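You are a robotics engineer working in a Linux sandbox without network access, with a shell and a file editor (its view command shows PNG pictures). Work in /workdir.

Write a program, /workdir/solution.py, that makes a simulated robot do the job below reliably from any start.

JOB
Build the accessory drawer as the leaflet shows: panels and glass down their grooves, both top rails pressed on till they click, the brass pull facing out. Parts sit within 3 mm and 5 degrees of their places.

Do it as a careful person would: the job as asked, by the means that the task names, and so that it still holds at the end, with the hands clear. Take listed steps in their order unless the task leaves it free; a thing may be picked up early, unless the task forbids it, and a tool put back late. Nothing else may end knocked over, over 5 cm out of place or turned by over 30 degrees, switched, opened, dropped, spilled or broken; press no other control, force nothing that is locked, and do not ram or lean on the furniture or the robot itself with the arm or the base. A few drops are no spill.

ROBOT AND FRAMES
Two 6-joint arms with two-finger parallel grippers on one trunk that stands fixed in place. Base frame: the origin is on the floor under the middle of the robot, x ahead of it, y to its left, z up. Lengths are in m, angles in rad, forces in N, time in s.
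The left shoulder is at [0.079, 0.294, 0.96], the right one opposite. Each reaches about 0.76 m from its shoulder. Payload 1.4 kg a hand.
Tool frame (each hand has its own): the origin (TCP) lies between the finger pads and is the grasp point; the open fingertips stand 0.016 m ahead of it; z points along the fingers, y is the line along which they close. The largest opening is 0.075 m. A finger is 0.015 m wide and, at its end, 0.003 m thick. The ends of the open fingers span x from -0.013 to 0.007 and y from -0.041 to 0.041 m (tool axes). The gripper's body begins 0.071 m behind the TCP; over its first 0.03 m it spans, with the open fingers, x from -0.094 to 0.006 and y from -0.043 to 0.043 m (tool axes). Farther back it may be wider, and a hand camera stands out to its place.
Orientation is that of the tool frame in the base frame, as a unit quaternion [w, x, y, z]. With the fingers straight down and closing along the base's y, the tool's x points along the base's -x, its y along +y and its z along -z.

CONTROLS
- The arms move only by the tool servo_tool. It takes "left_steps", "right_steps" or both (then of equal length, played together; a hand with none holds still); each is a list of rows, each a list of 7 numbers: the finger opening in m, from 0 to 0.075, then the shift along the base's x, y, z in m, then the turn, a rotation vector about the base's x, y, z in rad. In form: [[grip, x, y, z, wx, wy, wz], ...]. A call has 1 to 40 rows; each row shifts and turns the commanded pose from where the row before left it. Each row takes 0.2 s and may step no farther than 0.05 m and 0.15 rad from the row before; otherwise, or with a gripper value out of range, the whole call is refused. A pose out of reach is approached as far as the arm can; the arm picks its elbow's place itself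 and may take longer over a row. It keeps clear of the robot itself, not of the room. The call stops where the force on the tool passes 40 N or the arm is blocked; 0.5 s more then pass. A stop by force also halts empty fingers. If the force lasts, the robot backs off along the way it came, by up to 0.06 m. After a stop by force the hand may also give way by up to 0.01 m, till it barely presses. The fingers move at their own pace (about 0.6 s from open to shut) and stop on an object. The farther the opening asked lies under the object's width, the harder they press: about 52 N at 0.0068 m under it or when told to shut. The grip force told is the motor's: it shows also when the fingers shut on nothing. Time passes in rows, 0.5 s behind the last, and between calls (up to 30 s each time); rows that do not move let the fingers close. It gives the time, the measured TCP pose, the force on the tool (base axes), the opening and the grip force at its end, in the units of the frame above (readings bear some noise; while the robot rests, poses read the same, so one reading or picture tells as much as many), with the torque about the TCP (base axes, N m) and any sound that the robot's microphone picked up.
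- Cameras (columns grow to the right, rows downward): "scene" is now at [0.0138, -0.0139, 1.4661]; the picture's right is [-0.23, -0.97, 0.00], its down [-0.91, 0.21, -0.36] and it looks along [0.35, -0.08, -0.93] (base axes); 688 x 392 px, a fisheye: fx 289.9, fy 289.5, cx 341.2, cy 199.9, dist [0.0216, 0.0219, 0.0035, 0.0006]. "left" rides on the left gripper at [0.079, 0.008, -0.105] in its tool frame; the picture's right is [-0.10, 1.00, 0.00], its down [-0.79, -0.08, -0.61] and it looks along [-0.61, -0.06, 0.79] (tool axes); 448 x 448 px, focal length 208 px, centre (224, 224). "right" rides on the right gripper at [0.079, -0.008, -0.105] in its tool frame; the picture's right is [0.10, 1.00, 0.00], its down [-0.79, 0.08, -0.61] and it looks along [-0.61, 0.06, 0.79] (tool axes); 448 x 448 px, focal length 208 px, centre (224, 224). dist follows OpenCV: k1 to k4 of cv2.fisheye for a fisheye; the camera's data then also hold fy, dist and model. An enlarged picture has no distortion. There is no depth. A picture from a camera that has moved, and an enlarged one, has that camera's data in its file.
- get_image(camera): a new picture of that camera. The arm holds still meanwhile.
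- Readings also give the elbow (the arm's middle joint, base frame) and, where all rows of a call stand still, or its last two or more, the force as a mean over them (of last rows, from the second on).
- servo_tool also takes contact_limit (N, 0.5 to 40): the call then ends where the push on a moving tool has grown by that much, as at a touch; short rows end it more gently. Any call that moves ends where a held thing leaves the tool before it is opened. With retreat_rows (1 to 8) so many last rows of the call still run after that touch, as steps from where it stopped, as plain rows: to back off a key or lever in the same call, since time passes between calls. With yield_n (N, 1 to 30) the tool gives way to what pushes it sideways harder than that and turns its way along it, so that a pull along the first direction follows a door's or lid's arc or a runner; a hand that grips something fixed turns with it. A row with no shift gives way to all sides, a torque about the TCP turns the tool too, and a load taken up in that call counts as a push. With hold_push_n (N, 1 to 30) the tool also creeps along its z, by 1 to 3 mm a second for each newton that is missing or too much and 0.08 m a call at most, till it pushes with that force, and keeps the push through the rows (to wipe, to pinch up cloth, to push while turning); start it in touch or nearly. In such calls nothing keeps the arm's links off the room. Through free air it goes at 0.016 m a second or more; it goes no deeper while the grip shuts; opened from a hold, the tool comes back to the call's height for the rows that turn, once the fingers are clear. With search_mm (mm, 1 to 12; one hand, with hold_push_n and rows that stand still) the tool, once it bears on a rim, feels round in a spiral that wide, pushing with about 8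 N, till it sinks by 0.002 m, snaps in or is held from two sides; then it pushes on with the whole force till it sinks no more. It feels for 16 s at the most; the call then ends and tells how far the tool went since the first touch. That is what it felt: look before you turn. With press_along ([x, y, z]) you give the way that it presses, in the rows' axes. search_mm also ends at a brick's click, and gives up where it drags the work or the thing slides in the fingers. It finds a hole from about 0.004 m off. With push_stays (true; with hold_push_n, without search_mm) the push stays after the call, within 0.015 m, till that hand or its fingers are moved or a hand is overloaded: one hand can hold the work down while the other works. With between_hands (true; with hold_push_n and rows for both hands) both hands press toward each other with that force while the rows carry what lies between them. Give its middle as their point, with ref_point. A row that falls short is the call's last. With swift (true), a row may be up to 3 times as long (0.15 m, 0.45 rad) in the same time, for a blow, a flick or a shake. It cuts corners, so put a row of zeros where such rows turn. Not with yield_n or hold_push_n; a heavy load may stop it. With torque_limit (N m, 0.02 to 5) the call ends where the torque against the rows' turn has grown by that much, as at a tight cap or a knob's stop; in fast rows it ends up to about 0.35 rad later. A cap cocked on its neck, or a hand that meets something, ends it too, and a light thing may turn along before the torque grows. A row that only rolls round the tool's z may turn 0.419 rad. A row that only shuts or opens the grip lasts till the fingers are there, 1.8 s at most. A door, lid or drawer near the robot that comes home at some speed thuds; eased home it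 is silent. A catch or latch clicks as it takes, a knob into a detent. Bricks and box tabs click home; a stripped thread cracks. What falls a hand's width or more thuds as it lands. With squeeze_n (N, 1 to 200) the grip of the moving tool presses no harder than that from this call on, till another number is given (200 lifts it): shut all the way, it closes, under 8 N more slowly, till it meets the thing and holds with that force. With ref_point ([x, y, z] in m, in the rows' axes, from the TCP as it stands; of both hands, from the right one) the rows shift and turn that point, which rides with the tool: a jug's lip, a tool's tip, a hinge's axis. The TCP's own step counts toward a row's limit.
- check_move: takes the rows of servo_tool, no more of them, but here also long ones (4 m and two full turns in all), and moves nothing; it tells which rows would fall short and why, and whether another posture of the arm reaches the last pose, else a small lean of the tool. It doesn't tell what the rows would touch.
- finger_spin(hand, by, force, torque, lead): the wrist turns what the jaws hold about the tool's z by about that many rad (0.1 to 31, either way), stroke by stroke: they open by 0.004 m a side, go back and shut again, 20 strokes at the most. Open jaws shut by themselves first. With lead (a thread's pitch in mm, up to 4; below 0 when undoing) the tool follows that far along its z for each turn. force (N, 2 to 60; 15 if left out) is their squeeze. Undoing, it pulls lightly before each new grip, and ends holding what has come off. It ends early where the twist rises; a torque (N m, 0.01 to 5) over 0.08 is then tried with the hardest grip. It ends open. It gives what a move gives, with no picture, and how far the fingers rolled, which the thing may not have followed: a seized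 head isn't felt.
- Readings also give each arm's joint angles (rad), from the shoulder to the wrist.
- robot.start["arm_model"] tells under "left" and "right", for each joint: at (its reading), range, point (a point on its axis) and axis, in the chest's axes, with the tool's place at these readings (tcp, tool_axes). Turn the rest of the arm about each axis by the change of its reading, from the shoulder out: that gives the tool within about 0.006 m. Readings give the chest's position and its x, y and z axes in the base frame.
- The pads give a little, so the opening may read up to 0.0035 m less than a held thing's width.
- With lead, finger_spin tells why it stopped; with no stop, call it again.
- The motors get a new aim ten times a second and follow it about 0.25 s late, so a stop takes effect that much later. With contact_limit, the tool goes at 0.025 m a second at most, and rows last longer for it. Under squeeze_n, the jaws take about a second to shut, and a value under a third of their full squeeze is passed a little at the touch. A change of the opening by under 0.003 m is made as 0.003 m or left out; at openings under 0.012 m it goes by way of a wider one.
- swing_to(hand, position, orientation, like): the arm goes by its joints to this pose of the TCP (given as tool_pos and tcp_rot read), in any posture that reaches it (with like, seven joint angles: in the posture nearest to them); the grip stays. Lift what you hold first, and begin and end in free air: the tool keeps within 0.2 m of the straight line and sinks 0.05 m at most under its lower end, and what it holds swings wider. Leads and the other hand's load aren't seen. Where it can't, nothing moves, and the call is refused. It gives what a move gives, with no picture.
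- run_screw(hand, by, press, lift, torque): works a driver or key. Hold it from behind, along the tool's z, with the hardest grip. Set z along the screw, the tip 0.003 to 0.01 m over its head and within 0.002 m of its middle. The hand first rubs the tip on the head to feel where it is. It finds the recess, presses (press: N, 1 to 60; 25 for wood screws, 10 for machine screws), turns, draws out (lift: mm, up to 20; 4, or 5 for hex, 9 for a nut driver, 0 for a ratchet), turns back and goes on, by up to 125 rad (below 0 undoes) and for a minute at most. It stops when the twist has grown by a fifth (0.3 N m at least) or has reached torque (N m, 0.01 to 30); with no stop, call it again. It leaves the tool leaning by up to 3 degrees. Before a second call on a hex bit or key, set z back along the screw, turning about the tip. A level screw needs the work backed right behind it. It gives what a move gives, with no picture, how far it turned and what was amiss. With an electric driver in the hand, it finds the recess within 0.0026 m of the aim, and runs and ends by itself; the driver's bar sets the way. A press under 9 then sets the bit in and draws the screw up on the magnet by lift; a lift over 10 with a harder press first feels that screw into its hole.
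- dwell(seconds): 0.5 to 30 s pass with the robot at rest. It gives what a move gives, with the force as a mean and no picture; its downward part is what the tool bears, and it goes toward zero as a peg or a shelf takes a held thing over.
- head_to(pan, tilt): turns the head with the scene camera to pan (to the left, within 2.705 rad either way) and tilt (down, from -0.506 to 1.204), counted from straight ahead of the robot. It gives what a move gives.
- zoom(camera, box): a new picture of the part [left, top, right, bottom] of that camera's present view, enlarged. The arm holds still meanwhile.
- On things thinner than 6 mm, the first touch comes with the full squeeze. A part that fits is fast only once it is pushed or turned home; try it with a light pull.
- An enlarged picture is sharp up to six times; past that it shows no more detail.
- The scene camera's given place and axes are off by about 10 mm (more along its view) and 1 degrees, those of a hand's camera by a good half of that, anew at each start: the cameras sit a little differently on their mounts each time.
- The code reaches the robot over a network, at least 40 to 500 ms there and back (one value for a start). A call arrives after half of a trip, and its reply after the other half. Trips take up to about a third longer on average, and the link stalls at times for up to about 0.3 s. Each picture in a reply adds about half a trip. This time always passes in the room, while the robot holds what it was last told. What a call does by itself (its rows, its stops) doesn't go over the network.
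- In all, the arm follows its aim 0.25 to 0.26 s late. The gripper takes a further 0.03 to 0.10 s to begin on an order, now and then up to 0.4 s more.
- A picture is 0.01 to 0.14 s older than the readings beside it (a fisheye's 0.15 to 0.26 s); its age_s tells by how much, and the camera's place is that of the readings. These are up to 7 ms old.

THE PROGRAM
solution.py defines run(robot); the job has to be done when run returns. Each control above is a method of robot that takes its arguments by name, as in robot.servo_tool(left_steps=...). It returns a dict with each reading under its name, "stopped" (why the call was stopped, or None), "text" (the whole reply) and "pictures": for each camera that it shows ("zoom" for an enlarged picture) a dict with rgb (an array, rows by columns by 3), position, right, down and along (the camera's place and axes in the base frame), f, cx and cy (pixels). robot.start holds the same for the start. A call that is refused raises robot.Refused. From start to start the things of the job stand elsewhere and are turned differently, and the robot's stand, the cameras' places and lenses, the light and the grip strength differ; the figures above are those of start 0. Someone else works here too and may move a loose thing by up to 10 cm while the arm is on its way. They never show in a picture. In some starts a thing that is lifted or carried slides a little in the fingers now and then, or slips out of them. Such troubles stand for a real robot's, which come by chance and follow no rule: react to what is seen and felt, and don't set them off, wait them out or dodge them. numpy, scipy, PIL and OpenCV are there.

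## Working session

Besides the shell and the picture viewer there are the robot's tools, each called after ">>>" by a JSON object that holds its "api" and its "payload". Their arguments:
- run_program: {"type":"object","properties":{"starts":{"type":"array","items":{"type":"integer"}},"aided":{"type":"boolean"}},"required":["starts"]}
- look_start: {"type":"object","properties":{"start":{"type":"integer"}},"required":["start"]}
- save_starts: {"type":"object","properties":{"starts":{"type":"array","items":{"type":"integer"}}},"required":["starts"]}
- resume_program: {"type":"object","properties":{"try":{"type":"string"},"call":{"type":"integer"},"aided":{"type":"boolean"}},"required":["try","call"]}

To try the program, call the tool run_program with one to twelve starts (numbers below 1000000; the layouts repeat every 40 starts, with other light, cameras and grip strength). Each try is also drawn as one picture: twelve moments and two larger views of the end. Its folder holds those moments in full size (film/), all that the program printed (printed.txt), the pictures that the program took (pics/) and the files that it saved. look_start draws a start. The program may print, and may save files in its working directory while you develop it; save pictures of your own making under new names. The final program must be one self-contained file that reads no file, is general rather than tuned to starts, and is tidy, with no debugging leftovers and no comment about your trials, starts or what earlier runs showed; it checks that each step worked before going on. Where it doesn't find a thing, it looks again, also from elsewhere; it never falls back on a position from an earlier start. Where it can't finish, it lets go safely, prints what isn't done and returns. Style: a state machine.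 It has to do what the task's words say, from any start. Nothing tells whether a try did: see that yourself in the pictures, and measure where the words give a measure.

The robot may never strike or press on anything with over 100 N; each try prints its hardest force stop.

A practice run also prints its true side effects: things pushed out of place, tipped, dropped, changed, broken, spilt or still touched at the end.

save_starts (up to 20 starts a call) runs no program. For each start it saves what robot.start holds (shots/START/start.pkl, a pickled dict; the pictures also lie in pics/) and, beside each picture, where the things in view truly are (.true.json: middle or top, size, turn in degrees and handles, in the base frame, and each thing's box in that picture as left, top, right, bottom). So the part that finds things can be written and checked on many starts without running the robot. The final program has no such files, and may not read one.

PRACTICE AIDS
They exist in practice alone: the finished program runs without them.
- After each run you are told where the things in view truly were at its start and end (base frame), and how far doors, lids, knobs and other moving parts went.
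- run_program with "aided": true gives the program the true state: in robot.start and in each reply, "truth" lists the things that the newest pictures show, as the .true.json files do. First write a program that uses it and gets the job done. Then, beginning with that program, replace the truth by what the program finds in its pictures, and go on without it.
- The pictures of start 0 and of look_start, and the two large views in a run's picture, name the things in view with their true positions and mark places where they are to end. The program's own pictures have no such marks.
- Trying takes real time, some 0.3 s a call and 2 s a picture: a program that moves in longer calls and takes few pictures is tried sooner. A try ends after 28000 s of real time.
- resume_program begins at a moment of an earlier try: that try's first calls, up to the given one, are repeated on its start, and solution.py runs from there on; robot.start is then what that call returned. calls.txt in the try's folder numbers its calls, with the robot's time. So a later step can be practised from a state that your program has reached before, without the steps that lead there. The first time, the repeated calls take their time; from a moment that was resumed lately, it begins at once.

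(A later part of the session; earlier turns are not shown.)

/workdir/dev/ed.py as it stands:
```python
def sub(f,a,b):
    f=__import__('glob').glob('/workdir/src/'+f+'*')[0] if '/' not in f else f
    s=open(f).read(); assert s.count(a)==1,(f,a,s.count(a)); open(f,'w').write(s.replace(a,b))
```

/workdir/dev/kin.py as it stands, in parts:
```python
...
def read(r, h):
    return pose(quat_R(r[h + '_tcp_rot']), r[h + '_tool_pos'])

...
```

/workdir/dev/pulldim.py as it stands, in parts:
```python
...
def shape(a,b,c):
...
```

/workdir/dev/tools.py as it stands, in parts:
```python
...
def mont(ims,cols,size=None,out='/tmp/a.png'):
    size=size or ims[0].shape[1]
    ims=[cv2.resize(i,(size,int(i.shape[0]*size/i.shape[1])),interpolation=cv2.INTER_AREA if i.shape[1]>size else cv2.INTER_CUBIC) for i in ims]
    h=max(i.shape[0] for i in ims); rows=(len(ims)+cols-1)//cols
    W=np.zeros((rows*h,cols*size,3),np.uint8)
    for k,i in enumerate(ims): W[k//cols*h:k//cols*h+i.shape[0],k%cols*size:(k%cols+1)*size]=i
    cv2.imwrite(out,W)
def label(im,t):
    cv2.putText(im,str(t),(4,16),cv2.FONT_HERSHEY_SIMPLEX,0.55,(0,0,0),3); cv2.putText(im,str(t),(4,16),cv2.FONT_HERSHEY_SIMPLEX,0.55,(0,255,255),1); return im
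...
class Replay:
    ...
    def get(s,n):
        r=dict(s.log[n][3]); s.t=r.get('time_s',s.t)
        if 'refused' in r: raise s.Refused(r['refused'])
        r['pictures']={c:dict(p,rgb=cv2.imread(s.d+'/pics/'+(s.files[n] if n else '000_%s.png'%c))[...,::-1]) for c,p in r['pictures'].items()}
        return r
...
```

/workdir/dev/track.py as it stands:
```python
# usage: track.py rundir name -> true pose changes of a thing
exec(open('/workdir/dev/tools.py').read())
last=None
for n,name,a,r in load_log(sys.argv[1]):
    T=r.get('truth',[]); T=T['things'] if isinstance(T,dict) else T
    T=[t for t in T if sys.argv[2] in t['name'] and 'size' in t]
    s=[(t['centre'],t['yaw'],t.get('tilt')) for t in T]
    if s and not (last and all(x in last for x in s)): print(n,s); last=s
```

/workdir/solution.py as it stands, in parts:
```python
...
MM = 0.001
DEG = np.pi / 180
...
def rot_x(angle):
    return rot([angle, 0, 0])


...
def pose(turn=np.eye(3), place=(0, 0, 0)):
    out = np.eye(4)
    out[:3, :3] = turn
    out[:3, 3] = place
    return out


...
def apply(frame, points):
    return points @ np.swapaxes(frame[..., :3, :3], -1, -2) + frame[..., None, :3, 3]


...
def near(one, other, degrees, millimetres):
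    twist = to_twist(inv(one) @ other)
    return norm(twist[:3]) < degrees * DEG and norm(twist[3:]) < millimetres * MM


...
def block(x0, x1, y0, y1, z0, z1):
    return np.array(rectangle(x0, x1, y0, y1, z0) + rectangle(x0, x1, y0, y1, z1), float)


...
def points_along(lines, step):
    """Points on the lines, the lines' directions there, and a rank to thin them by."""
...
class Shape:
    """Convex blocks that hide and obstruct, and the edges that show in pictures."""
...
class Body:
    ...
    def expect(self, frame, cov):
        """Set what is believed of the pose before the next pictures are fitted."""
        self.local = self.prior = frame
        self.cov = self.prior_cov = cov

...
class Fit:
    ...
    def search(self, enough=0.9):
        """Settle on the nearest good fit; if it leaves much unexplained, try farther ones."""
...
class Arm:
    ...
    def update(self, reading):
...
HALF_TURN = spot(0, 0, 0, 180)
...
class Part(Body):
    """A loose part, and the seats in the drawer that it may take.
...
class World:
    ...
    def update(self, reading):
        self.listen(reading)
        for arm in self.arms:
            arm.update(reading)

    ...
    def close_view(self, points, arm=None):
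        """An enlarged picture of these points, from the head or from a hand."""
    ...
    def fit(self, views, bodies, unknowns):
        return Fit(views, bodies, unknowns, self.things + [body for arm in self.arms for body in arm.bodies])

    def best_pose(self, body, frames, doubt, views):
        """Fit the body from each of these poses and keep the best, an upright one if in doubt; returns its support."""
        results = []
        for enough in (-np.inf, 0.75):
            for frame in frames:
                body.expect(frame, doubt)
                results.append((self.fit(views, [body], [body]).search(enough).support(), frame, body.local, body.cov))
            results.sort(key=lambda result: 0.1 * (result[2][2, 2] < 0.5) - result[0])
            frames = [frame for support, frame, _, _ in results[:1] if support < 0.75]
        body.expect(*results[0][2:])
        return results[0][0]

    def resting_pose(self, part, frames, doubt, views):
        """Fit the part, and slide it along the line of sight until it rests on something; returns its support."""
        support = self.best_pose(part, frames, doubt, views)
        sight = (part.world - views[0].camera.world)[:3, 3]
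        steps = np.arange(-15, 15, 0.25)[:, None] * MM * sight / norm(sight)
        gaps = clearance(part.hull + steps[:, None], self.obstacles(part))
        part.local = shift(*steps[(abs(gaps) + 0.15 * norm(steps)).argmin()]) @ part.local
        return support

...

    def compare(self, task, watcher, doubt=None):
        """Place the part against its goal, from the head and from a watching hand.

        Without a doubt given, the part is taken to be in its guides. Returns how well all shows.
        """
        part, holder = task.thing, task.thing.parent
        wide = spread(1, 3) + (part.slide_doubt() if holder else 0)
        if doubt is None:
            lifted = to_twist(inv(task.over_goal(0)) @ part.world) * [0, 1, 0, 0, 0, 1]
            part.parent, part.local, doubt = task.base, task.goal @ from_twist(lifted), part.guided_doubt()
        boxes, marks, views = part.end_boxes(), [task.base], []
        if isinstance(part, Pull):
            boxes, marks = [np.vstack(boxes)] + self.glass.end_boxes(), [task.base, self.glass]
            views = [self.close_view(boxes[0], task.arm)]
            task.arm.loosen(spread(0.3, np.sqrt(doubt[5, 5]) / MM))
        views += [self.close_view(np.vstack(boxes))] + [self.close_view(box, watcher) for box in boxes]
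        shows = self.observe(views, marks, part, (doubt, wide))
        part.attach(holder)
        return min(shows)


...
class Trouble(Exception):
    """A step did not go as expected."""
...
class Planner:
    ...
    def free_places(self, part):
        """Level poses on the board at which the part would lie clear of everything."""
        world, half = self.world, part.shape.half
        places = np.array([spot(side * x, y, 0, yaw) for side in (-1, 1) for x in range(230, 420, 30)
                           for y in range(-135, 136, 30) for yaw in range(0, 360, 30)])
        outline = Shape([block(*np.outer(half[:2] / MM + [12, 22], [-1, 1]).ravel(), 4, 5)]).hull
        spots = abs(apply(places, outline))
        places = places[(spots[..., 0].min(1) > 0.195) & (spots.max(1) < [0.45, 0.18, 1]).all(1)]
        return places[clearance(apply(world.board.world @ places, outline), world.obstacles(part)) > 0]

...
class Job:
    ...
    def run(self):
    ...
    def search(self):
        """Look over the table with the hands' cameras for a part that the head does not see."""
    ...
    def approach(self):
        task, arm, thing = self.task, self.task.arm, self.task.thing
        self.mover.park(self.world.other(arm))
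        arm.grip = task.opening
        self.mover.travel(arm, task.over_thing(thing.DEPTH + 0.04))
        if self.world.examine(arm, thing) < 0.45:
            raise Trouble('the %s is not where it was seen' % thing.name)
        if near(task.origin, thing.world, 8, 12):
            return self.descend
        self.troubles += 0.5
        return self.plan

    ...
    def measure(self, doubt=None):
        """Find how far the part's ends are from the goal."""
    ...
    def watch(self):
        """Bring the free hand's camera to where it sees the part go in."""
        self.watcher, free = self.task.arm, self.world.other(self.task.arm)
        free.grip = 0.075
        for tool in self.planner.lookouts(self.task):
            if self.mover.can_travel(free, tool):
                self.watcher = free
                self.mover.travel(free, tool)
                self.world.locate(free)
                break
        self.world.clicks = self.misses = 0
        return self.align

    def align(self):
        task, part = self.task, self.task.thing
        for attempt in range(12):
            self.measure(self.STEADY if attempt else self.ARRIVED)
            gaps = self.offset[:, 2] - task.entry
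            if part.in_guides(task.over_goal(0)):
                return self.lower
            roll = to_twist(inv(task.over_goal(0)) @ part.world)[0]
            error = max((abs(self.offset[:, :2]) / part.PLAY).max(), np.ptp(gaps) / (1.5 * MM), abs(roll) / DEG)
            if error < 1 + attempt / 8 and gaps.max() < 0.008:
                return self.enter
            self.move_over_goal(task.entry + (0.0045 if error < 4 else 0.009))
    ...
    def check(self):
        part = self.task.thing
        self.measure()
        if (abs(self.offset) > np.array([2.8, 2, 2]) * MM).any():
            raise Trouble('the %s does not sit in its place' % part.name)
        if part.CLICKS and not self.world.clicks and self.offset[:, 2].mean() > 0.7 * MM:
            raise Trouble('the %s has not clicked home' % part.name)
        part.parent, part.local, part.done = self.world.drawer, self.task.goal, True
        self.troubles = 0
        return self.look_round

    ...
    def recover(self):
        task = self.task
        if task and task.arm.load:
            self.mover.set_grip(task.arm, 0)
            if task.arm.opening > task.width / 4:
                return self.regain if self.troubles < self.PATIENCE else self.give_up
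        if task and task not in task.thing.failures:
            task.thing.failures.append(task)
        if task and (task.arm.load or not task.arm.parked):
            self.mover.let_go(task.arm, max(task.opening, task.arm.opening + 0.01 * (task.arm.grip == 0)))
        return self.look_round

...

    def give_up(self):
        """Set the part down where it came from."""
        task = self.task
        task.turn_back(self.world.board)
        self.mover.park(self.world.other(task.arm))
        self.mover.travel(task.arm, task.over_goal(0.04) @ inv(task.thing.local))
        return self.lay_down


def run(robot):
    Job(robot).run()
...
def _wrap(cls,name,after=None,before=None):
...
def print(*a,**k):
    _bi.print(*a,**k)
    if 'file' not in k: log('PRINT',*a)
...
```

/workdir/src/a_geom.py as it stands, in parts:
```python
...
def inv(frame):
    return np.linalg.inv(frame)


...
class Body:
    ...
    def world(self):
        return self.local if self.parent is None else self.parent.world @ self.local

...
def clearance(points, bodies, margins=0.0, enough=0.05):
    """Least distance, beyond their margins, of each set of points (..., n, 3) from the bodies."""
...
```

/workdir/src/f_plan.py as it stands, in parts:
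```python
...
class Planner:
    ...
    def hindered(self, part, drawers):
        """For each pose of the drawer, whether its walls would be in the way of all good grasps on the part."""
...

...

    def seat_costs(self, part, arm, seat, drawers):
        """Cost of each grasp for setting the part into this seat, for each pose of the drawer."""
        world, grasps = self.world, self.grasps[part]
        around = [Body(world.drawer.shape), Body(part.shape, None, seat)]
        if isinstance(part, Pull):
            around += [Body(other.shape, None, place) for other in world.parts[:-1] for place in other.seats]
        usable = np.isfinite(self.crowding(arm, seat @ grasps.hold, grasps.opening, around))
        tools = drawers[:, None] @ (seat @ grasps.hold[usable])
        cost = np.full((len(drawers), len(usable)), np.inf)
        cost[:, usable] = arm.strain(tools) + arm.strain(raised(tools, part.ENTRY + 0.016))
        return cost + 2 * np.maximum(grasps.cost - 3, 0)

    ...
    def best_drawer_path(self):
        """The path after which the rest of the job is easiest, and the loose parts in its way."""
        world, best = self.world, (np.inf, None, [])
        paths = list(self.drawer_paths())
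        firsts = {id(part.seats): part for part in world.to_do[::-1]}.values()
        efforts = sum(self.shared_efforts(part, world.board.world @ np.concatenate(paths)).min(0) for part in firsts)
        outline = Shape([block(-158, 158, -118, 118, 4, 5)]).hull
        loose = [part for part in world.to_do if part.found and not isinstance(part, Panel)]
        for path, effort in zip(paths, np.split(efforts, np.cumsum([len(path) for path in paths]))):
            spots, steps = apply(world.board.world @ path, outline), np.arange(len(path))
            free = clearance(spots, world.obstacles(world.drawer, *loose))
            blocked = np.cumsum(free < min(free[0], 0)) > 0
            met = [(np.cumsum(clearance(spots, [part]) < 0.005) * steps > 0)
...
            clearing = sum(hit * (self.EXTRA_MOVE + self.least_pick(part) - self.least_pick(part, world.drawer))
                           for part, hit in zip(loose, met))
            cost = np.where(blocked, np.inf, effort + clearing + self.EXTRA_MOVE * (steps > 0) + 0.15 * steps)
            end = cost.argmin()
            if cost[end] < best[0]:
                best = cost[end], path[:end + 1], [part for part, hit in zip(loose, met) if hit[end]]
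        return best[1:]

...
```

```bash
cd /workdir && export OMP_NUM_THREADS=1 && python3 - <<'E'
exec(open('dev/ed.py').read())
sub('f_','''            met = [(np.cumsum(clearance(spots, [part]) < 0.005) * steps > 0) | self.hindered(part, world.board.world @ path)
                   for part in loose]
''','''            met = [(np.cumsum(clearance(spots, [part]) < 0.005) * steps > 0)
                   | self.hindered(part, world.board.world @ path) | self.teeters(part) for part in loose]
''')
sub('f_','''    def seat_costs(''','''    def teeters(self, part):
        """Whether the part hangs over the board's edge, from where it may topple."""
        board = self.world.board
        return isinstance(part, Pull) and (abs(inv(board.world) @ part.world)[:2, 3] > board.shape.half[:2]).any()

    def seat_costs(''')
E
dev/mk; (python3 dev/simplan.py 1 18 > /tmp/p1.txt &  python3 dev/simplan.py 36 > /tmp/p2.txt; wait); cat /tmp/p1.txt /tmp/p2.txt
```

```text
1 STAGEL pull(8.1) DRAGL 2>-34,y-50(l0) R0.3/29 L0.9/28 L0.3/36 R0.1/29 L0.1/29 R0.0/29 L0.6/36 48s
18 STAGEL pull(21.6) DRAGR 90>0,y-50(l0) R0.7/36 R2.1/28 L0.1/28 R0.0/34 L0.1/29 R0.0/28 L0.8/31 54s
36 STAGEL pull(1.0) DRAGR -100>-40,y-50(l0) R0.3/29 L1.1/28 L0.9/29 R0.2/29 L0.7/29 R0.0/29 L0.6/29 51s
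```

>>> {"api": "run_program", "payload": {"starts": [1,12,13,14,15,16,17,18], "aided": true}}

```text
start 1: the program ran to its end; ended at 755 s after 498 calls; force stops 0; side effects: none; picture: runs/019_start1/film.png
truly, at the start (base frame, m): drawer floor middle [0.478, -0.057, 0.796], turned -87.0 degrees; side panel middle [0.458, 0.181, 0.784], turned -89.0 degrees; side panel middle [0.457, 0.246, 0.784], turned -89.0 degrees; back panel middle [0.437, -0.314, 0.784], turned 1.0 degrees; glass pane middle [0.436, -0.249, 0.784], turned 1.0 degrees; brass pull middle [0.256, -0.067, 0.755], turned -118.0 degrees; top rail middle [0.423, 0.38, 0.757], turned 125.0 degrees; top rail middle [0.444, -0.435, 0.759], turned 61.0 degrees; grey work board middle [0.432, -0.034, 0.752], turned -89.0 degrees
truly, at the end (base frame, m): drawer floor middle [0.386, -0.035, 0.796], turned -123.0 degrees; side panel middle [0.312, -0.153, 0.8], turned -123.0 degrees; side panel middle [0.463, 0.08, 0.8], turned -123.0 degrees; back panel middle [0.47, -0.088, 0.8], turned 57.0 degrees; glass pane middle [0.303, 0.019, 0.8], turned 57.0 degrees; brass pull middle [0.297, 0.023, 0.824], turned -123.0 degrees; top rail middle [0.462, 0.081, 0.842], turned 57.0 degrees; top rail middle [0.311, -0.152, 0.842], turned 57.0 degrees
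The drawer is built.

start 12: the program ran to its end; ended at 579 s after 521 calls; force stops 0; side effects: none; picture: runs/019_start12/film.png
truly, at the start (base frame, m): drawer floor middle [0.473, -0.058, 0.796], turned 81.0 degrees; side panel middle [0.468, 0.151, 0.784], turned -90.0 degrees; side panel middle [0.468, 0.216, 0.784], turned -90.0 degrees; back panel middle [0.44, -0.344, 0.784], turned 0.0 degrees; glass pane middle [0.44, -0.279, 0.784], turned 0.0 degrees; brass pull middle [0.297, -0.023, 0.756], turned -3.0 degrees; top rail middle [0.479, 0.363, 0.754], turned -125.0 degrees; top rail middle [0.35, -0.454, 0.76], turned 108.0 degrees; grey work board middle [0.439, -0.064, 0.752], turned -90.0 degrees
truly, at the end (base frame, m): drawer floor middle [0.39, -0.064, 0.796], turned 45.0 degrees; side panel middle [0.488, 0.034, 0.8], turned -135.0 degrees; side panel middle [0.292, -0.162, 0.8], turned -135.0 degrees; back panel middle [0.32, 0.006, 0.8], turned 45.0 degrees; glass pane middle [0.46, -0.134, 0.8], turned 45.0 degrees; brass pull middle [0.465, -0.138, 0.824], turned 45.0 degrees; top rail middle [0.488, 0.035, 0.842], turned -135.0 degrees; top rail middle [0.292, -0.162, 0.842], turned -135.0 degrees
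The drawer is built.

start 13: the program ran to its end; ended at 558 s after 498 calls; force stops 0; side effects: none; picture: runs/019_start13/film.png
truly, at the start (base frame, m): drawer floor middle [0.455, 0.066, 0.796], turned -178.0 degrees; side panel middle [0.47, 0.23, 0.784], turned -91.0 degrees; side panel middle [0.471, 0.295, 0.784], turned -91.0 degrees; back panel middle [0.433, -0.264, 0.784], turned -1.0 degrees; glass pane middle [0.434, -0.199, 0.784], turned -1.0 degrees; brass pull middle [0.286, 0.325, 0.756], turned -120.0 degrees; top rail middle [0.451, 0.451, 0.755], turned 47.0 degrees; top rail middle [0.38, -0.417, 0.754], turned 72.0 degrees; grey work board middle [0.437, 0.016, 0.752], turned -91.0 degrees
truly, at the end (base frame, m): drawer floor middle [0.386, 0.018, 0.796], turned -147.0 degrees; side panel middle [0.269, -0.058, 0.8], turned -147.0 degrees; side panel middle [0.503, 0.093, 0.8], turned -147.0 degrees; back panel middle [0.44, -0.065, 0.8], turned 33.0 degrees; glass pane middle [0.331, 0.101, 0.8], turned 33.0 degrees; brass pull middle [0.328, 0.107, 0.824], turned -147.0 degrees; top rail middle [0.502, 0.093, 0.842], turned 33.0 degrees; top rail middle [0.269, -0.058, 0.842], turned -147.0 degrees
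The drawer is built.

start 14: the program ran to its end; ended at 640 s after 469 calls; force stops 0; side effects: none; picture: runs/019_start14/film.png
truly, at the start (base frame, m): drawer floor middle [0.468, -0.217, 0.796], turned -77.0 degrees; side panel middle [0.451, 0.02, 0.784], turned -89.0 degrees; side panel middle [0.45, 0.085, 0.784], turned -89.0 degrees; back panel middle [0.433, -0.475, 0.784], turned 1.0 degrees; glass pane middle [0.431, -0.41, 0.784], turned 1.0 degrees; brass pull middle [0.299, 0.096, 0.756], turned -175.0 degrees; top rail middle [0.501, 0.209, 0.754], turned -76.0 degrees; top rail middle [0.355, -0.58, 0.759], turned -85.0 degrees; grey work board middle [0.426, -0.195, 0.752], turned -89.0 degrees; white lounge t-shirt middle [0.738, -0.283, 0.784], its own corners (two of the hem, then the upper outer ends) [[0.832, -0.275, 0.743], [0.728, -0.301, 0.742], [0.819, -0.154, 0.752], [0.807, -0.342, 0.741]], the middle of its top edge [0.628, -0.251, 0.745], 12% lying open
truly, at the end (base frame, m): drawer floor middle [0.374, -0.194, 0.796], turned -77.0 degrees; side panel middle [0.405, -0.33, 0.8], turned -77.0 degrees; side panel middle [0.342, -0.06, 0.8], turned -77.0 degrees; back panel middle [0.471, -0.171, 0.8], turned -77.0 degrees; glass pane middle [0.278, -0.217, 0.8], turned -77.0 degrees; brass pull middle [0.271, -0.219, 0.824], turned -77.0 degrees; top rail middle [0.343, -0.059, 0.842], turned -77.0 degrees; top rail middle [0.406, -0.33, 0.842], turned -77.0 degrees
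The drawer is built.

start 15: the program ran to its end; ended at 702 s after 471 calls; force stops 0; side effects: none; picture: runs/019_start15/film.png
truly, at the start (base frame, m): drawer floor middle [0.494, -0.112, 0.796], turned -174.0 degrees; side panel middle [0.505, 0.175, 0.784], turned -90.0 degrees; side panel middle [0.505, 0.24, 0.784], turned -90.0 degrees; back panel middle [0.475, -0.32, 0.784], turned 0.0 degrees; glass pane middle [0.475, -0.255, 0.784], turned 0.0 degrees; brass pull middle [0.323, 0.247, 0.756], turned 68.0 degrees; top rail middle [0.496, 0.328, 0.76], turned 74.0 degrees; top rail middle [0.434, -0.483, 0.754], turned -12.0 degrees; grey work board middle [0.475, -0.04, 0.752], turned -90.0 degrees
truly, at the end (base frame, m): drawer floor middle [0.426, -0.039, 0.796], turned -132.0 degrees; side panel middle [0.333, -0.142, 0.8], turned -132.0 degrees; side panel middle [0.52, 0.064, 0.8], turned -131.0 degrees; back panel middle [0.501, -0.104, 0.8], turned 48.0 degrees; glass pane middle [0.353, 0.027, 0.8], turned 48.0 degrees; brass pull middle [0.347, 0.032, 0.824], turned -132.0 degrees; top rail middle [0.519, 0.065, 0.842], turned 49.0 degrees; top rail middle [0.334, -0.143, 0.842], turned 48.0 degrees
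The drawer is built.

start 16: the program ran to its end; ended at 681 s after 520 calls; force stops 0; side effects: none; picture: runs/019_start16/film.png
truly, at the start (base frame, m): drawer floor middle [0.493, -0.163, 0.796], turned 167.0 degrees; side panel middle [0.506, 0.08, 0.784], turned -89.0 degrees; side panel middle [0.506, 0.145, 0.784], turned -89.0 degrees; back panel middle [0.481, -0.415, 0.784], turned 1.0 degrees; glass pane middle [0.48, -0.35, 0.784], turned 1.0 degrees; brass pull middle [0.32, 0.239, 0.756], turned -164.0 degrees; top rail middle [0.475, 0.22, 0.762], turned -89.0 degrees; top rail middle [0.459, -0.578, 0.753], turned 100.0 degrees; grey work board middle [0.478, -0.135, 0.752], turned -89.0 degrees
truly, at the end (base frame, m): drawer floor middle [0.429, -0.137, 0.796], turned -127.0 degrees; side panel middle [0.346, -0.248, 0.8], turned -127.0 degrees; side panel middle [0.513, -0.026, 0.8], turned -127.0 degrees; back panel middle [0.509, -0.195, 0.8], turned 53.0 degrees; glass pane middle [0.35, -0.077, 0.8], turned 53.0 degrees; brass pull middle [0.344, -0.073, 0.824], turned -127.0 degrees; top rail middle [0.512, -0.025, 0.842], turned -127.0 degrees; top rail middle [0.346, -0.248, 0.842], turned 53.0 degrees
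lift: the right arm was stopped: stopped in row 6 (right hand): the held thing left the tool; the commanded pose is now the measured one
The drawer is built.

start 17: the program ran to its end; ended at 572 s after 412 calls; force stops 0; side effects: none; picture: runs/019_start17/film.png
truly, at the start (base frame, m): drawer floor middle [0.416, -0.13, 0.796], turned -90.0 degrees; side panel middle [0.448, 0.085, 0.784], turned -90.0 degrees; side panel middle [0.448, 0.15, 0.784], turned -90.0 degrees; back panel middle [0.414, -0.41, 0.784], turned 0.0 degrees; glass pane middle [0.414, -0.345, 0.784], turned 0.0 degrees; brass pull middle [0.267, 0.055, 0.756], turned -103.0 degrees; top rail middle [0.478, 0.276, 0.754], turned -48.0 degrees; top rail middle [0.437, -0.553, 0.756], turned -130.0 degrees; grey work board middle [0.416, -0.13, 0.752], turned -90.0 degrees
truly, at the end (base frame, m): drawer floor middle [0.416, -0.13, 0.796], turned -90.0 degrees; side panel middle [0.416, -0.269, 0.8], turned -90.0 degrees; side panel middle [0.417, 0.009, 0.8], turned -90.0 degrees; back panel middle [0.515, -0.132, 0.8], turned 90.0 degrees; glass pane middle [0.317, -0.13, 0.8], turned 90.0 degrees; brass pull middle [0.31, -0.129, 0.824], turned -90.0 degrees; top rail middle [0.417, 0.009, 0.842], turned -90.0 degrees; top rail middle [0.415, -0.269, 0.842], turned -90.0 degrees
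The drawer is built.

start 18: the program ran to its end; ended at 787 s after 524 calls; force stops 0; side effects: none; picture: runs/019_start18/film.png
truly, at the start (base frame, m): drawer floor middle [0.46, -0.16, 0.796], turned -1.0 degrees; side panel middle [0.464, 0.108, 0.784], turned -91.0 degrees; side panel middle [0.465, 0.173, 0.784], turned -91.0 degrees; back panel middle [0.426, -0.387, 0.784], turned -1.0 degrees; glass pane middle [0.427, -0.322, 0.784], turned -1.0 degrees; brass pull middle [0.25, 0.186, 0.75], turned -109.0 degrees; top rail middle [0.462, 0.308, 0.757], turned 33.0 degrees; top rail middle [0.384, -0.535, 0.754], turned 149.0 degrees; grey work board middle [0.431, -0.107, 0.752], turned -91.0 degrees
truly, at the end (base frame, m): drawer floor middle [0.371, -0.097, 0.796], turned -10.0 degrees; side panel middle [0.508, -0.122, 0.8], turned -10.0 degrees; side panel middle [0.235, -0.073, 0.8], turned 170.0 degrees; back panel middle [0.388, 0.001, 0.8], turned -10.0 degrees; glass pane middle [0.355, -0.195, 0.8], turned -10.0 degrees; brass pull middle [0.354, -0.199, 0.822], turned 170.0 degrees; top rail middle [0.234, -0.073, 0.842], turned -10.0 degrees; top rail middle [0.508, -0.12, 0.842], turned -10.0 degrees
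The drawer is built.
```

```bash
cd /workdir && export OMP_NUM_THREADS=1; grep -A22 "TASK brass" runs/019_start18/dbg.txt | cut -c1-150; tail -22 runs/019_start18/dbg.txt | cut -c1-170;  grep -B8 "PRINT lift" runs/019_start16/dbg.txt | grep -E "TASK|LIFT"
```

```text
TASK brass pull left to board take (-22.5 1.5 15.9 | y2.7 p-27.9 r174.3) goal (-320.0 -105.0 8.3 | y0.0 p0.0 r16.0) ()
26 10s APPROACH
   29 obs l[-1.2 1.7 -2.4|1.7 4.6 -2.8] M 77
   29 best brass pull 0.91 (240.9 189.9 747.0 | y-108.8 p-0.3 r18.3)
29 39s PLAN
TASK brass pull left to board take (-7.5 1.5 15.9 | y2.7 p-27.9 r174.3) goal (-350.0 -135.0 8.3 | y180.0 p0.0 r16.0) ()
29 39s APPROACH
   32 obs l[-1.7 1.5 -2.2|-0.5 6.4 -3.1] M 75
   32 best brass pull 0.94 (240.9 189.7 750.1 | y-108.9 p-1.5 r28.6)
32 61s PLAN
TASK brass pull left to board take (-22.5 1.5 17.9 | y2.7 p-27.9 r174.3) goal (-320.0 -105.0 8.3 | y0.0 p0.0 r16.0) ()
32 61s APPROACH
   35 obs l[-1.5 1.9 -2.3|1.6 4.9 -2.9] M 77
   35 best brass pull 0.94 (240.1 191.0 748.5 | y-108.7 p-0.3 r15.6)
35 78s PLAN
TASK brass pull left to board take (-5.7 1.5 16.0 | y1.9 p-20.9 r174.6) goal (-350.0 -105.0 8.3 | y0.0 p0.0 r16.0) ()
35 78s APPROACH
   38 obs l[-2.2 1.4 -1.9|-2.1 8.5 -1.4] M 78
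   38 best brass pull 0.94 (241.3 190.0 749.1 | y-108.6 p0.3 r28.8)
38 100s PLAN
TASK brass pull left to board take (-22.5 1.5 17.9 | y2.7 p-27.9 r174.3) goal (-320.0 -105.0 8.3 | y0.0 p0.0 r16.0) ()
38 100s APPROACH
   41 obs l[-1.6 1.8 -2.3|1.2 5.5 -2.3] M 76
   41 best brass pull 0.91 (241.3 190.4 750.4 | y-109.1 p-1.5 r28.5)
41 122s DESCEND
   44 obs l[-1.5 1.8 -2.4|3.0 5.9 -5.2] M 64/92 T 89/74 d[-0.4 0.0 -0.0|0.1 -2.0 -0.7]
   47 obs l[-1.0 1.5 -2.3|4.4 6.9 -8.6] M 62/87 T 89/85 d[0.5 -0.0 -0.2|-0.0 -1.5 0.6]
   50 obs l[-1.0 1.4 -2.2|4.7 7.3 -8.9] M 63/92 T 83/93 d[-0.0 -0.1 -0.2|0.1 -0.2 0.5]
50 131s GRASP
   grip 0.0239
51 133s LIFT
   55 obsn l[-1.3 1.3 -2.3|4.0 6.1 -5.7] M 59/82/85 T 87/92/69 d[0.1 -0.4 -0.4|0.4 -0.1 0.8]
55 135s CARRY
   59 obs l[-2.4 0.8 -2.0|-0.0 7.7 -2.1] M 79/60/83 T 89/96/50 d[-0.1 0.6 0.1|-0.2 0.2 -1.2]
59 138s LAY_DOWN
61 142s RELEASE
   grip 0.04
64 147s LOOK_ROUND
   68 best drawer floor 0.91 (452.9 -152.9 748.0 | y-0.1 p-0.0 r0.0)
   69 best back panel 0.94 (422.0 -379.4 783.9 | y-0.3 p0.2 r0.0)
   70 best first side panel 0.96 (454.4 115.4 783.8 | y-0.1 p0.2 r0.2)
   71 best second side panel 0.97 (454.8 180.6 783.7 | y-0.1 p0.1 r0.2)
   72 best glass pane 0.96 (422.2 -314.5 783.9 | y-0.2 p0.2 r0.0)
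--
TASK brass pull right to board take (7.5 -0.0 15.9 | y-0.0 p28.0 r180.0) goal (260.0 -105.0 8.3 | y180.0 p0.0 r16.0) ()
432 641s APPROACH
   435 obs r[-0.4 0.8 -4.2|2.3 8.7 1.7] M 76
   435 best brass pull 0.96 (316.0 224.3 753.7 | y-89.5 p1.4 r18.0)
435 664s DESCEND
   438 obsn r[-0.4 1.0 -4.2|3.0 7.9 1.5] M 69/65 T 69/95 d[-1.9 -0.9 -0.1|-0.4 0.2 -0.8]
   441 obsn r[-0.4 1.2 -4.4|2.9 8.5 1.4] M 65/63 T 78/97 d[0.6 -0.0 0.7|-0.7 -0.1 -0.3]
441 672s GRASP
   grip 0.0236
442 677s LIFT
   446 obsn r[-0.5 1.2 -4.5|3.1 9.2 2.3] M 64/63/88 T 84/96/00 d[-0.0 -0.2 -0.4|-0.9 -0.0 0.4]
446 679s CARRY
   451 obs r[-0.1 -0.1 -4.0|7.2 -6.1 -5.0] M 87/87/91 T 66/95/51 d[0.0 0.1 -0.0|0.0 0.0 -0.0]
451 691s LAY_DOWN
453 696s RELEASE
   grip 0.0397
456 701s LOOK_ROUND
   460 best drawer floor 0.82 (363.9 -90.7 748.0 | y-9.1 p-0.0 r0.0)
   461 best brass pull 0.75 (316.1 -356.7 764.4 | y-89.1 p2.0 r26.4)
461 704s PLAN
TASK brass pull right to drawer floor take (1.9 0.0 14.1 | y180.0 p-7.0 r180.0) goal (0.0 -105.9 75.8 | y0.0 p0.0 r0.0) ()
461 704s APPROACH
   464 obs r[0.5 0.6 -3.3|10.1 -6.9 -0.8] M 84
   464 best brass pull 0.75 (317.3 -359.5 761.0 | y-88.4 p3.1 r27.7)
464 709s DESCEND
   467 obsn r[0.5 0.7 -3.5|10.8 -6.4 0.4] M 85/88 T 62/63 d[0.2 0.1 -0.5|-0.8 -0.1 -1.4]
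   470 obs r[0.5 0.9 -3.5|11.7 -6.3 0.3] M 81/83 T 62/82 d[0.5 0.5 0.8|1.2 -0.0 -1.8]
   473 obs r[0.4 0.9 -3.4|11.2 -6.1 0.4] M 81/82 T 60/81 d[0.7 -0.1 0.2|0.3 0.1 -0.7]
473 721s GRASP
   grip 0.0239
474 723s LIFT
   478 obsn r[0.4 0.8 -3.4|11.3 -6.6 0.5] M 83/88/91 T 57/75/68 d[0.2 -0.5 -0.0|0.7 -0.0 0.1]
478 725s CARRY
   482 obsn r[0.5 -0.1 -3.7|7.1 2.5 -0.3] M 66/67/85 T 53/67/72 d[-0.1 -0.4 0.3|0.1 -0.1 0.5]
482 732s WATCH
   lookout (383.6 -34.3 917.9 | y75.0 p63.0 r-180.0)
   485 obs l[1.0 0.9 -3.4|13.4 -8.7 -8.7] M 78
485 748s ALIGN
   490 obs l[0.8 0.9 -3.4|13.3 -9.3 -8.9] r[0.6 0.0 -3.9|6.9 2.7 -0.7] M 79/82/85/96/81 T 69/73/72/00/00 d[0.1 -0.8 -0.2|-0.1 0.0 0.1]
      OFF [ 6.3 -0.2 48.2  6.3 -0.  50.3] roll 0.8 lead [-0. -0.  0.] inhand [0.2 -2.1 0.1|2.2 -0.1 0.0]
   496 obsn l[0.7 0.9 -3.4|13.0 -9.4 -8.6] r[0.6 -0.1 -3.9|6.4 2.1 -0.4] M 74/86/90/96/83 T 74/68/50/00/00 d[-0.0 -0.1 -0.1|0.0 0.1 -0.1]
      OFF [ 1.7 -1.4 23.1  1.7 -1.3 23.7] roll -0.1 lead [-1.  1. -0.] inhand [0.2 -2.2 0.0|2.3 -0.1 -0.1]
   502 obsn l[0.7 0.9 -3.4|13.1 -9.4 -8.6] r[0.8 -0.1 -3.9|6.7 2.4 -0.3] M 90/85/74/90/82 T 76/70/49/00/00 d[-0.0 -0.1 -0.0|0.0 -0.0 -0.1]
   lookout (383.6 -34.3 917.9 | y75.0 p63.0 r-180.0)
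   485 obs l[1.0 0.9 -3.4|13.4 -8.7 -8.7] M 78
485 748s ALIGN
   490 obs l[0.8 0.9 -3.4|13.3 -9.3 -8.9] r[0.6 0.0 -3.9|6.9 2.7 -0.7] M 79/82/85/96/81 T 69/73/72/00/00 d[0.1 -0.8 -0.2|-0.1 0.0 0.1]
      OFF [ 6.3 -0.2 48.2  6.3 -0.  50.3] roll 0.8 lead [-0. -0.  0.] inhand [0.2 -2.1 0.1|2.2 -0.1 0.0]
   496 obsn l[0.7 0.9 -3.4|13.0 -9.4 -8.6] r[0.6 -0.1 -3.9|6.4 2.1 -0.4] M 74/86/90/96/83 T 74/68/50/00/00 d[-0.0 -0.1 -0.1|0.0 0.1 -0.1]
      OFF [ 1.7 -1.4 23.1  1.7 -1.3 23.7] roll -0.1 lead [-1.  1. -0.] inhand [0.2 -2.2 0.0|2.3 -0.1 -0.1]
   502 obsn l[0.7 0.9 -3.4|13.1 -9.4 -8.6] r[0.8 -0.1 -3.9|6.7 2.4 -0.3] M 90/85/74/90/82 T 76/70/49/00/00 d[-0.0 -0.1 -0.0|0.0 -0.0 -0.1]
      OFF [ 0.4 -0.1 18.9  0.4  0.1 18.9] roll -0.2 lead [-2.  2. -0.] inhand [0.1 -2.2 -0.0|2.3 -0.1 -0.2]
502 756s ENTER
   508 obsn l[0.8 0.9 -3.4|13.1 -9.6 -8.6] r[1.0 -0.1 -4.1|6.4 2.4 -0.6] M 86/85/86/90/80 T 76/64/53/00/00 d[0.0 -0.1 0.1|0.0 0.0 -0.1]
      OFF [ 0.1 -0.3  5.9  0.1  0.1  5.9] roll -0.3 lead [-1.  2. -1.] inhand [0.1 -2.3 0.1|2.3 -0.1 -0.2]
508 760s LOWER
   514 obsn l[0.9 0.9 -3.4|13.2 -9.4 -8.8] r[0.8 0.1 -3.9|6.3 1.9 0.8] M 85/89/82/90/89 T 70/56/59/00/00 d[-1.0 0.5 -0.5|0.0 0.2 -0.9]
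      OFF [-0.1  0.2  0.3 -0.1 -0.2 -0.2] roll -1.0 lead [-1.  0. -6.] inhand [-0.7 -1.9 -0.8|2.0 -0.6 0.3]
514 763s RELEASE
   grip 0.04
517 769s CHECK
   522 obsn l[0.7 0.9 -3.4|13.2 -9.6 -8.8] r[1.0 0.4 -3.9|6.5 3.3 0.3] M 80/86/86/90/77 T 42/33/76/00/00 d[0.8 -1.0 -0.1|0.7 0.1 -2.1]
      OFF [ 0.7  0.3 -1.3  0.7  0.2 -1. ] roll 0.8 lead [0. 0. 0.] inhand [1.2 -3.7 -0.4|7.0 0.0 -54.9]
522 769s LOOK_ROUND
PRINT The drawer is built.
367 500s LIFT
```

```bash
cd /workdir && export OMP_NUM_THREADS=1 && python3 dev/track.py runs/019_start18 brass | tail -16;  python3 dev/track.py runs/019_start16 rail | head -8; python3 - <<'E'
exec(open('/workdir/dev/tools.py').read())
R=Replay('runs/019_start18')
ims=[label(list(R.get(n)['pictures'].values())[0]['rgb'][...,::-1].copy(),n) for n in (29,32,461,464,473,477,486,488)]
mont(ims,4,320)
E
```

```text
443 [([0.324, 0.21, 0.776], -91.0, 16)]
447 [([0.345, -0.337, 0.92], 98.0, 16)]
448 [([0.325, -0.359, 0.802], 89.0, 15)]
452 [([0.324, -0.362, 0.77], 89.0, 16)]
453 [([0.324, -0.362, 0.77], 90.0, 16)]
454 [([0.323, -0.364, 0.77], 90.0, 16)]
455 [([0.322, -0.364, 0.762], 90.0, 29)]
474 [([0.321, -0.364, 0.762], 90.0, 29)]
475 [([0.318, -0.363, 0.794], 90.0, 29)]
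479 [([0.359, -0.203, 0.872], 170.0, 5)]
486 [([0.359, -0.202, 0.872], 170.0, 5)]
491 [([0.355, -0.203, 0.847], 171.0, 3)]
497 [([0.354, -0.201, 0.842], 171.0, 2)]
503 [([0.353, -0.201, 0.829], 171.0, 2)]
509 [([0.353, -0.201, 0.825], 171.0, 2)]
516 [([0.354, -0.199, 0.822], 170.0, 27)]
0 [([0.475, 0.22, 0.762], -89.0, 0), ([0.459, -0.578, 0.753], 100.0, 15)]
39 [([0.475, 0.22, 0.762], -89.0, 0), ([0.458, -0.578, 0.753], 100.0, 15)]
48 [([0.475, 0.22, 0.762], -89.0, 0), ([0.458, -0.579, 0.753], 100.0, 15)]
49 [([0.475, 0.22, 0.762], -89.0, 0), ([0.459, -0.579, 0.753], 100.0, 15)]
294 [([0.475, 0.221, 0.762], -89.0, 1), ([0.459, -0.579, 0.753], 100.0, 15)]
295 [([0.473, 0.222, 0.791], -89.0, 1), ([0.459, -0.579, 0.753], 100.0, 15)]
298 [([0.514, -0.023, 0.885], -126.0, 1), ([0.459, -0.579, 0.753], 100.0, 15)]
299 [([0.514, -0.023, 0.884], -126.0, 1), ([0.459, -0.579, 0.753], 100.0, 15)]
```

View /tmp/a.png

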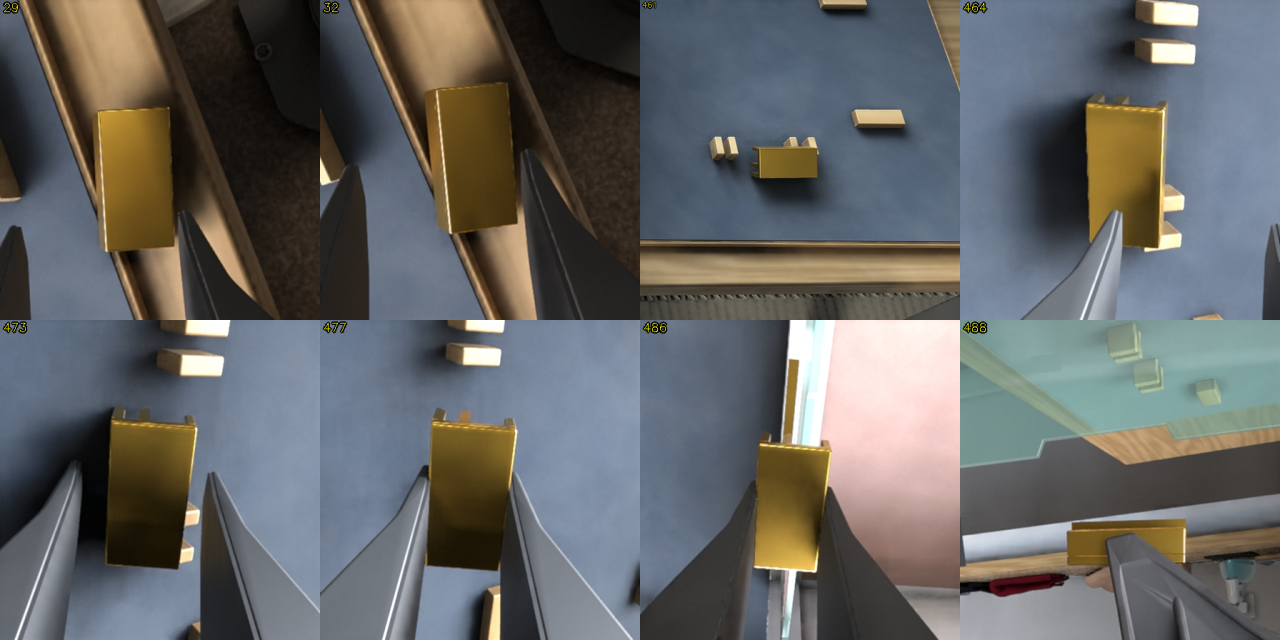

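```bash
cd /workdir && export OMP_NUM_THREADS=1 && python3 - <<'E'
exec(open('dev/ed.py').read())
sub('f_',"outline = Shape([block(*np.outer(half[:2] / MM + [12, 22], [-1, 1]).ravel(), 4, 5)]).hull",
"""length, width = half[:2] / MM + [12, 22]
        outline = points_along([((-length, y, 4), (length, y, 4)) for y in np.linspace(-width, width, 13)], 5)[0]""")
sub('d_','''            for frame in frames:
                body.expect(frame, doubt)
                results.append((self.fit(views, [body], [body]).search(enough).support(), frame, body.local, body.cov))
            results.sort(key=lambda result: 0.1 * (result[2][2, 2] < 0.5) - result[0])
            frames = [frame for support, frame, _, _ in results[:1] if support < 0.75]
        body.expect(*results[0][2:])
        return results[0][0]
''','''            for frame in frames:
                body.expect(frame, doubt)
                support = self.fit(views, [body], [body]).search(enough).support()
                merit = support + 0.03 * (not results) - 0.1 * (body.world[2, 2] < 0.5)
                results.append((merit, support, frame, (body.local, body.cov)))
            _, support, frame, state = max(results, key=lambda result: result[0])
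            frames = [frame] if support < 0.75 else []
        body.expect(*state)
        return support
''')
sub('d_','''"""Fit the body from each of these poses and keep the best, an upright one if in doubt; returns its support."""''','''"""Fit the body from each of these poses and keep the best, in doubt the first; returns its support."""''')
sub('d_','''        support = self.best_pose(part, frames, doubt, views)
        sight''','''        support = self.best_pose(part, frames, doubt, views)
        if isinstance(part, Pull):
            support = self.best_pose(part, part.world @ Part.TURNS, doubt / 9, views)
        sight''')
sub('d_','''    def compare(self''','''    def confirm(self, part, arms):
        """Whether the part, seen by all cameras, suits its believed pose better than a reversed or tipped one."""
        believed = part.local
        views = [self.close_view(apply(part.world, 1.8 * part.shape.box), arm) for arm in [None] + arms]
        rolls = [0] if part.parent else [0, 20, -20]
        frames = [believed @ turn @ pose(rot_x(roll * DEG)) for roll, turn in product(rolls, Part.TURNS)]
        self.best_pose(part, frames, part.DOUBT / 9, views)
        return near(believed, part.local, 6, 3)

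    def compare(self''')
sub('g_','''        self.world.clicks = self.misses = 0
        return self.align
''','''        self.world.clicks = self.misses = 0
        return self.tell_way_round if isinstance(self.task.thing, Pull) else self.align

    def tell_way_round(self):
        task, part = self.task, self.task.thing
        self.measure(self.ARRIVED)
        believed = part.local
        self.world.confirm(part, [task.arm, self.watcher])
        if near(believed, part.local, 90, 10):
            return self.align
        task.origin = task.origin @ HALF_TURN
        self.troubles += 1
        return self.put_back
''')
sub('g_',"else self.give_up","else self.put_back")
sub('g_',"def give_up","def put_back")
sub('g_','''        if part.CLICKS and not self''','''        if isinstance(part, Pull) and not self.world.confirm(part, [self.task.arm, self.watcher]):
            raise Trouble('the %s sits askew or the wrong way round' % part.name)
        if part.CLICKS and not self''')
sub('g_',"near(task.origin, thing.world, 8, 12)","near(task.origin, thing.world, 8 + 4 * min(self.troubles, 2), 12)")
E
dev/mk; cat > dev/fliptest.py <<'E'
# at each compare for the pull, supports of both flips in the views at hand
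exec(open('/workdir/dev/tools.py').read())
d=sys.argv[1]; exec(compile(open(d+'/solution.py').read(),'solution.py','exec'))
R=Replay(d); Recorder=lambda r:r; log=lambda *a:None; out=[]
def post(w,r,views,marks,thing=None,doubts=None):
    if isinstance(thing,Pull) and len(views)>3:
        st=dict(vars(thing)); L=thing.local
        out.append('%d:%.2f/%.2f'%(R.n,*[w.best_pose(thing,[L@t],thing.DOUBT/9,views[:3]) for t in Part.TURNS])); vars(thing).update(st)
_wrap(World,'observe',post)
try: run(R)
except EndOfLog as e: _bi.print('end',e)
_bi.print(d,out[0],out[-1])
E
(for s in 18 12 13; do python3 dev/fliptest.py runs/019_start$s | tail -1; done & for s in 14 15 17; do python3 dev/fliptest.py runs/019_start$s | tail -1; done; wait)
```

```text
runs/019_start14 435:0.79/0.64 467:0.79/0.61
runs/019_start15 431:0.87/0.65 469:0.85/0.70
runs/019_start18 490:0.75/0.82 522:0.55/0.57
runs/019_start17 378:0.83/0.67 410:0.85/0.66
runs/019_start12 487:0.88/0.63 519:0.80/0.58
runs/019_start13 458:0.82/0.62 496:0.82/0.66
```

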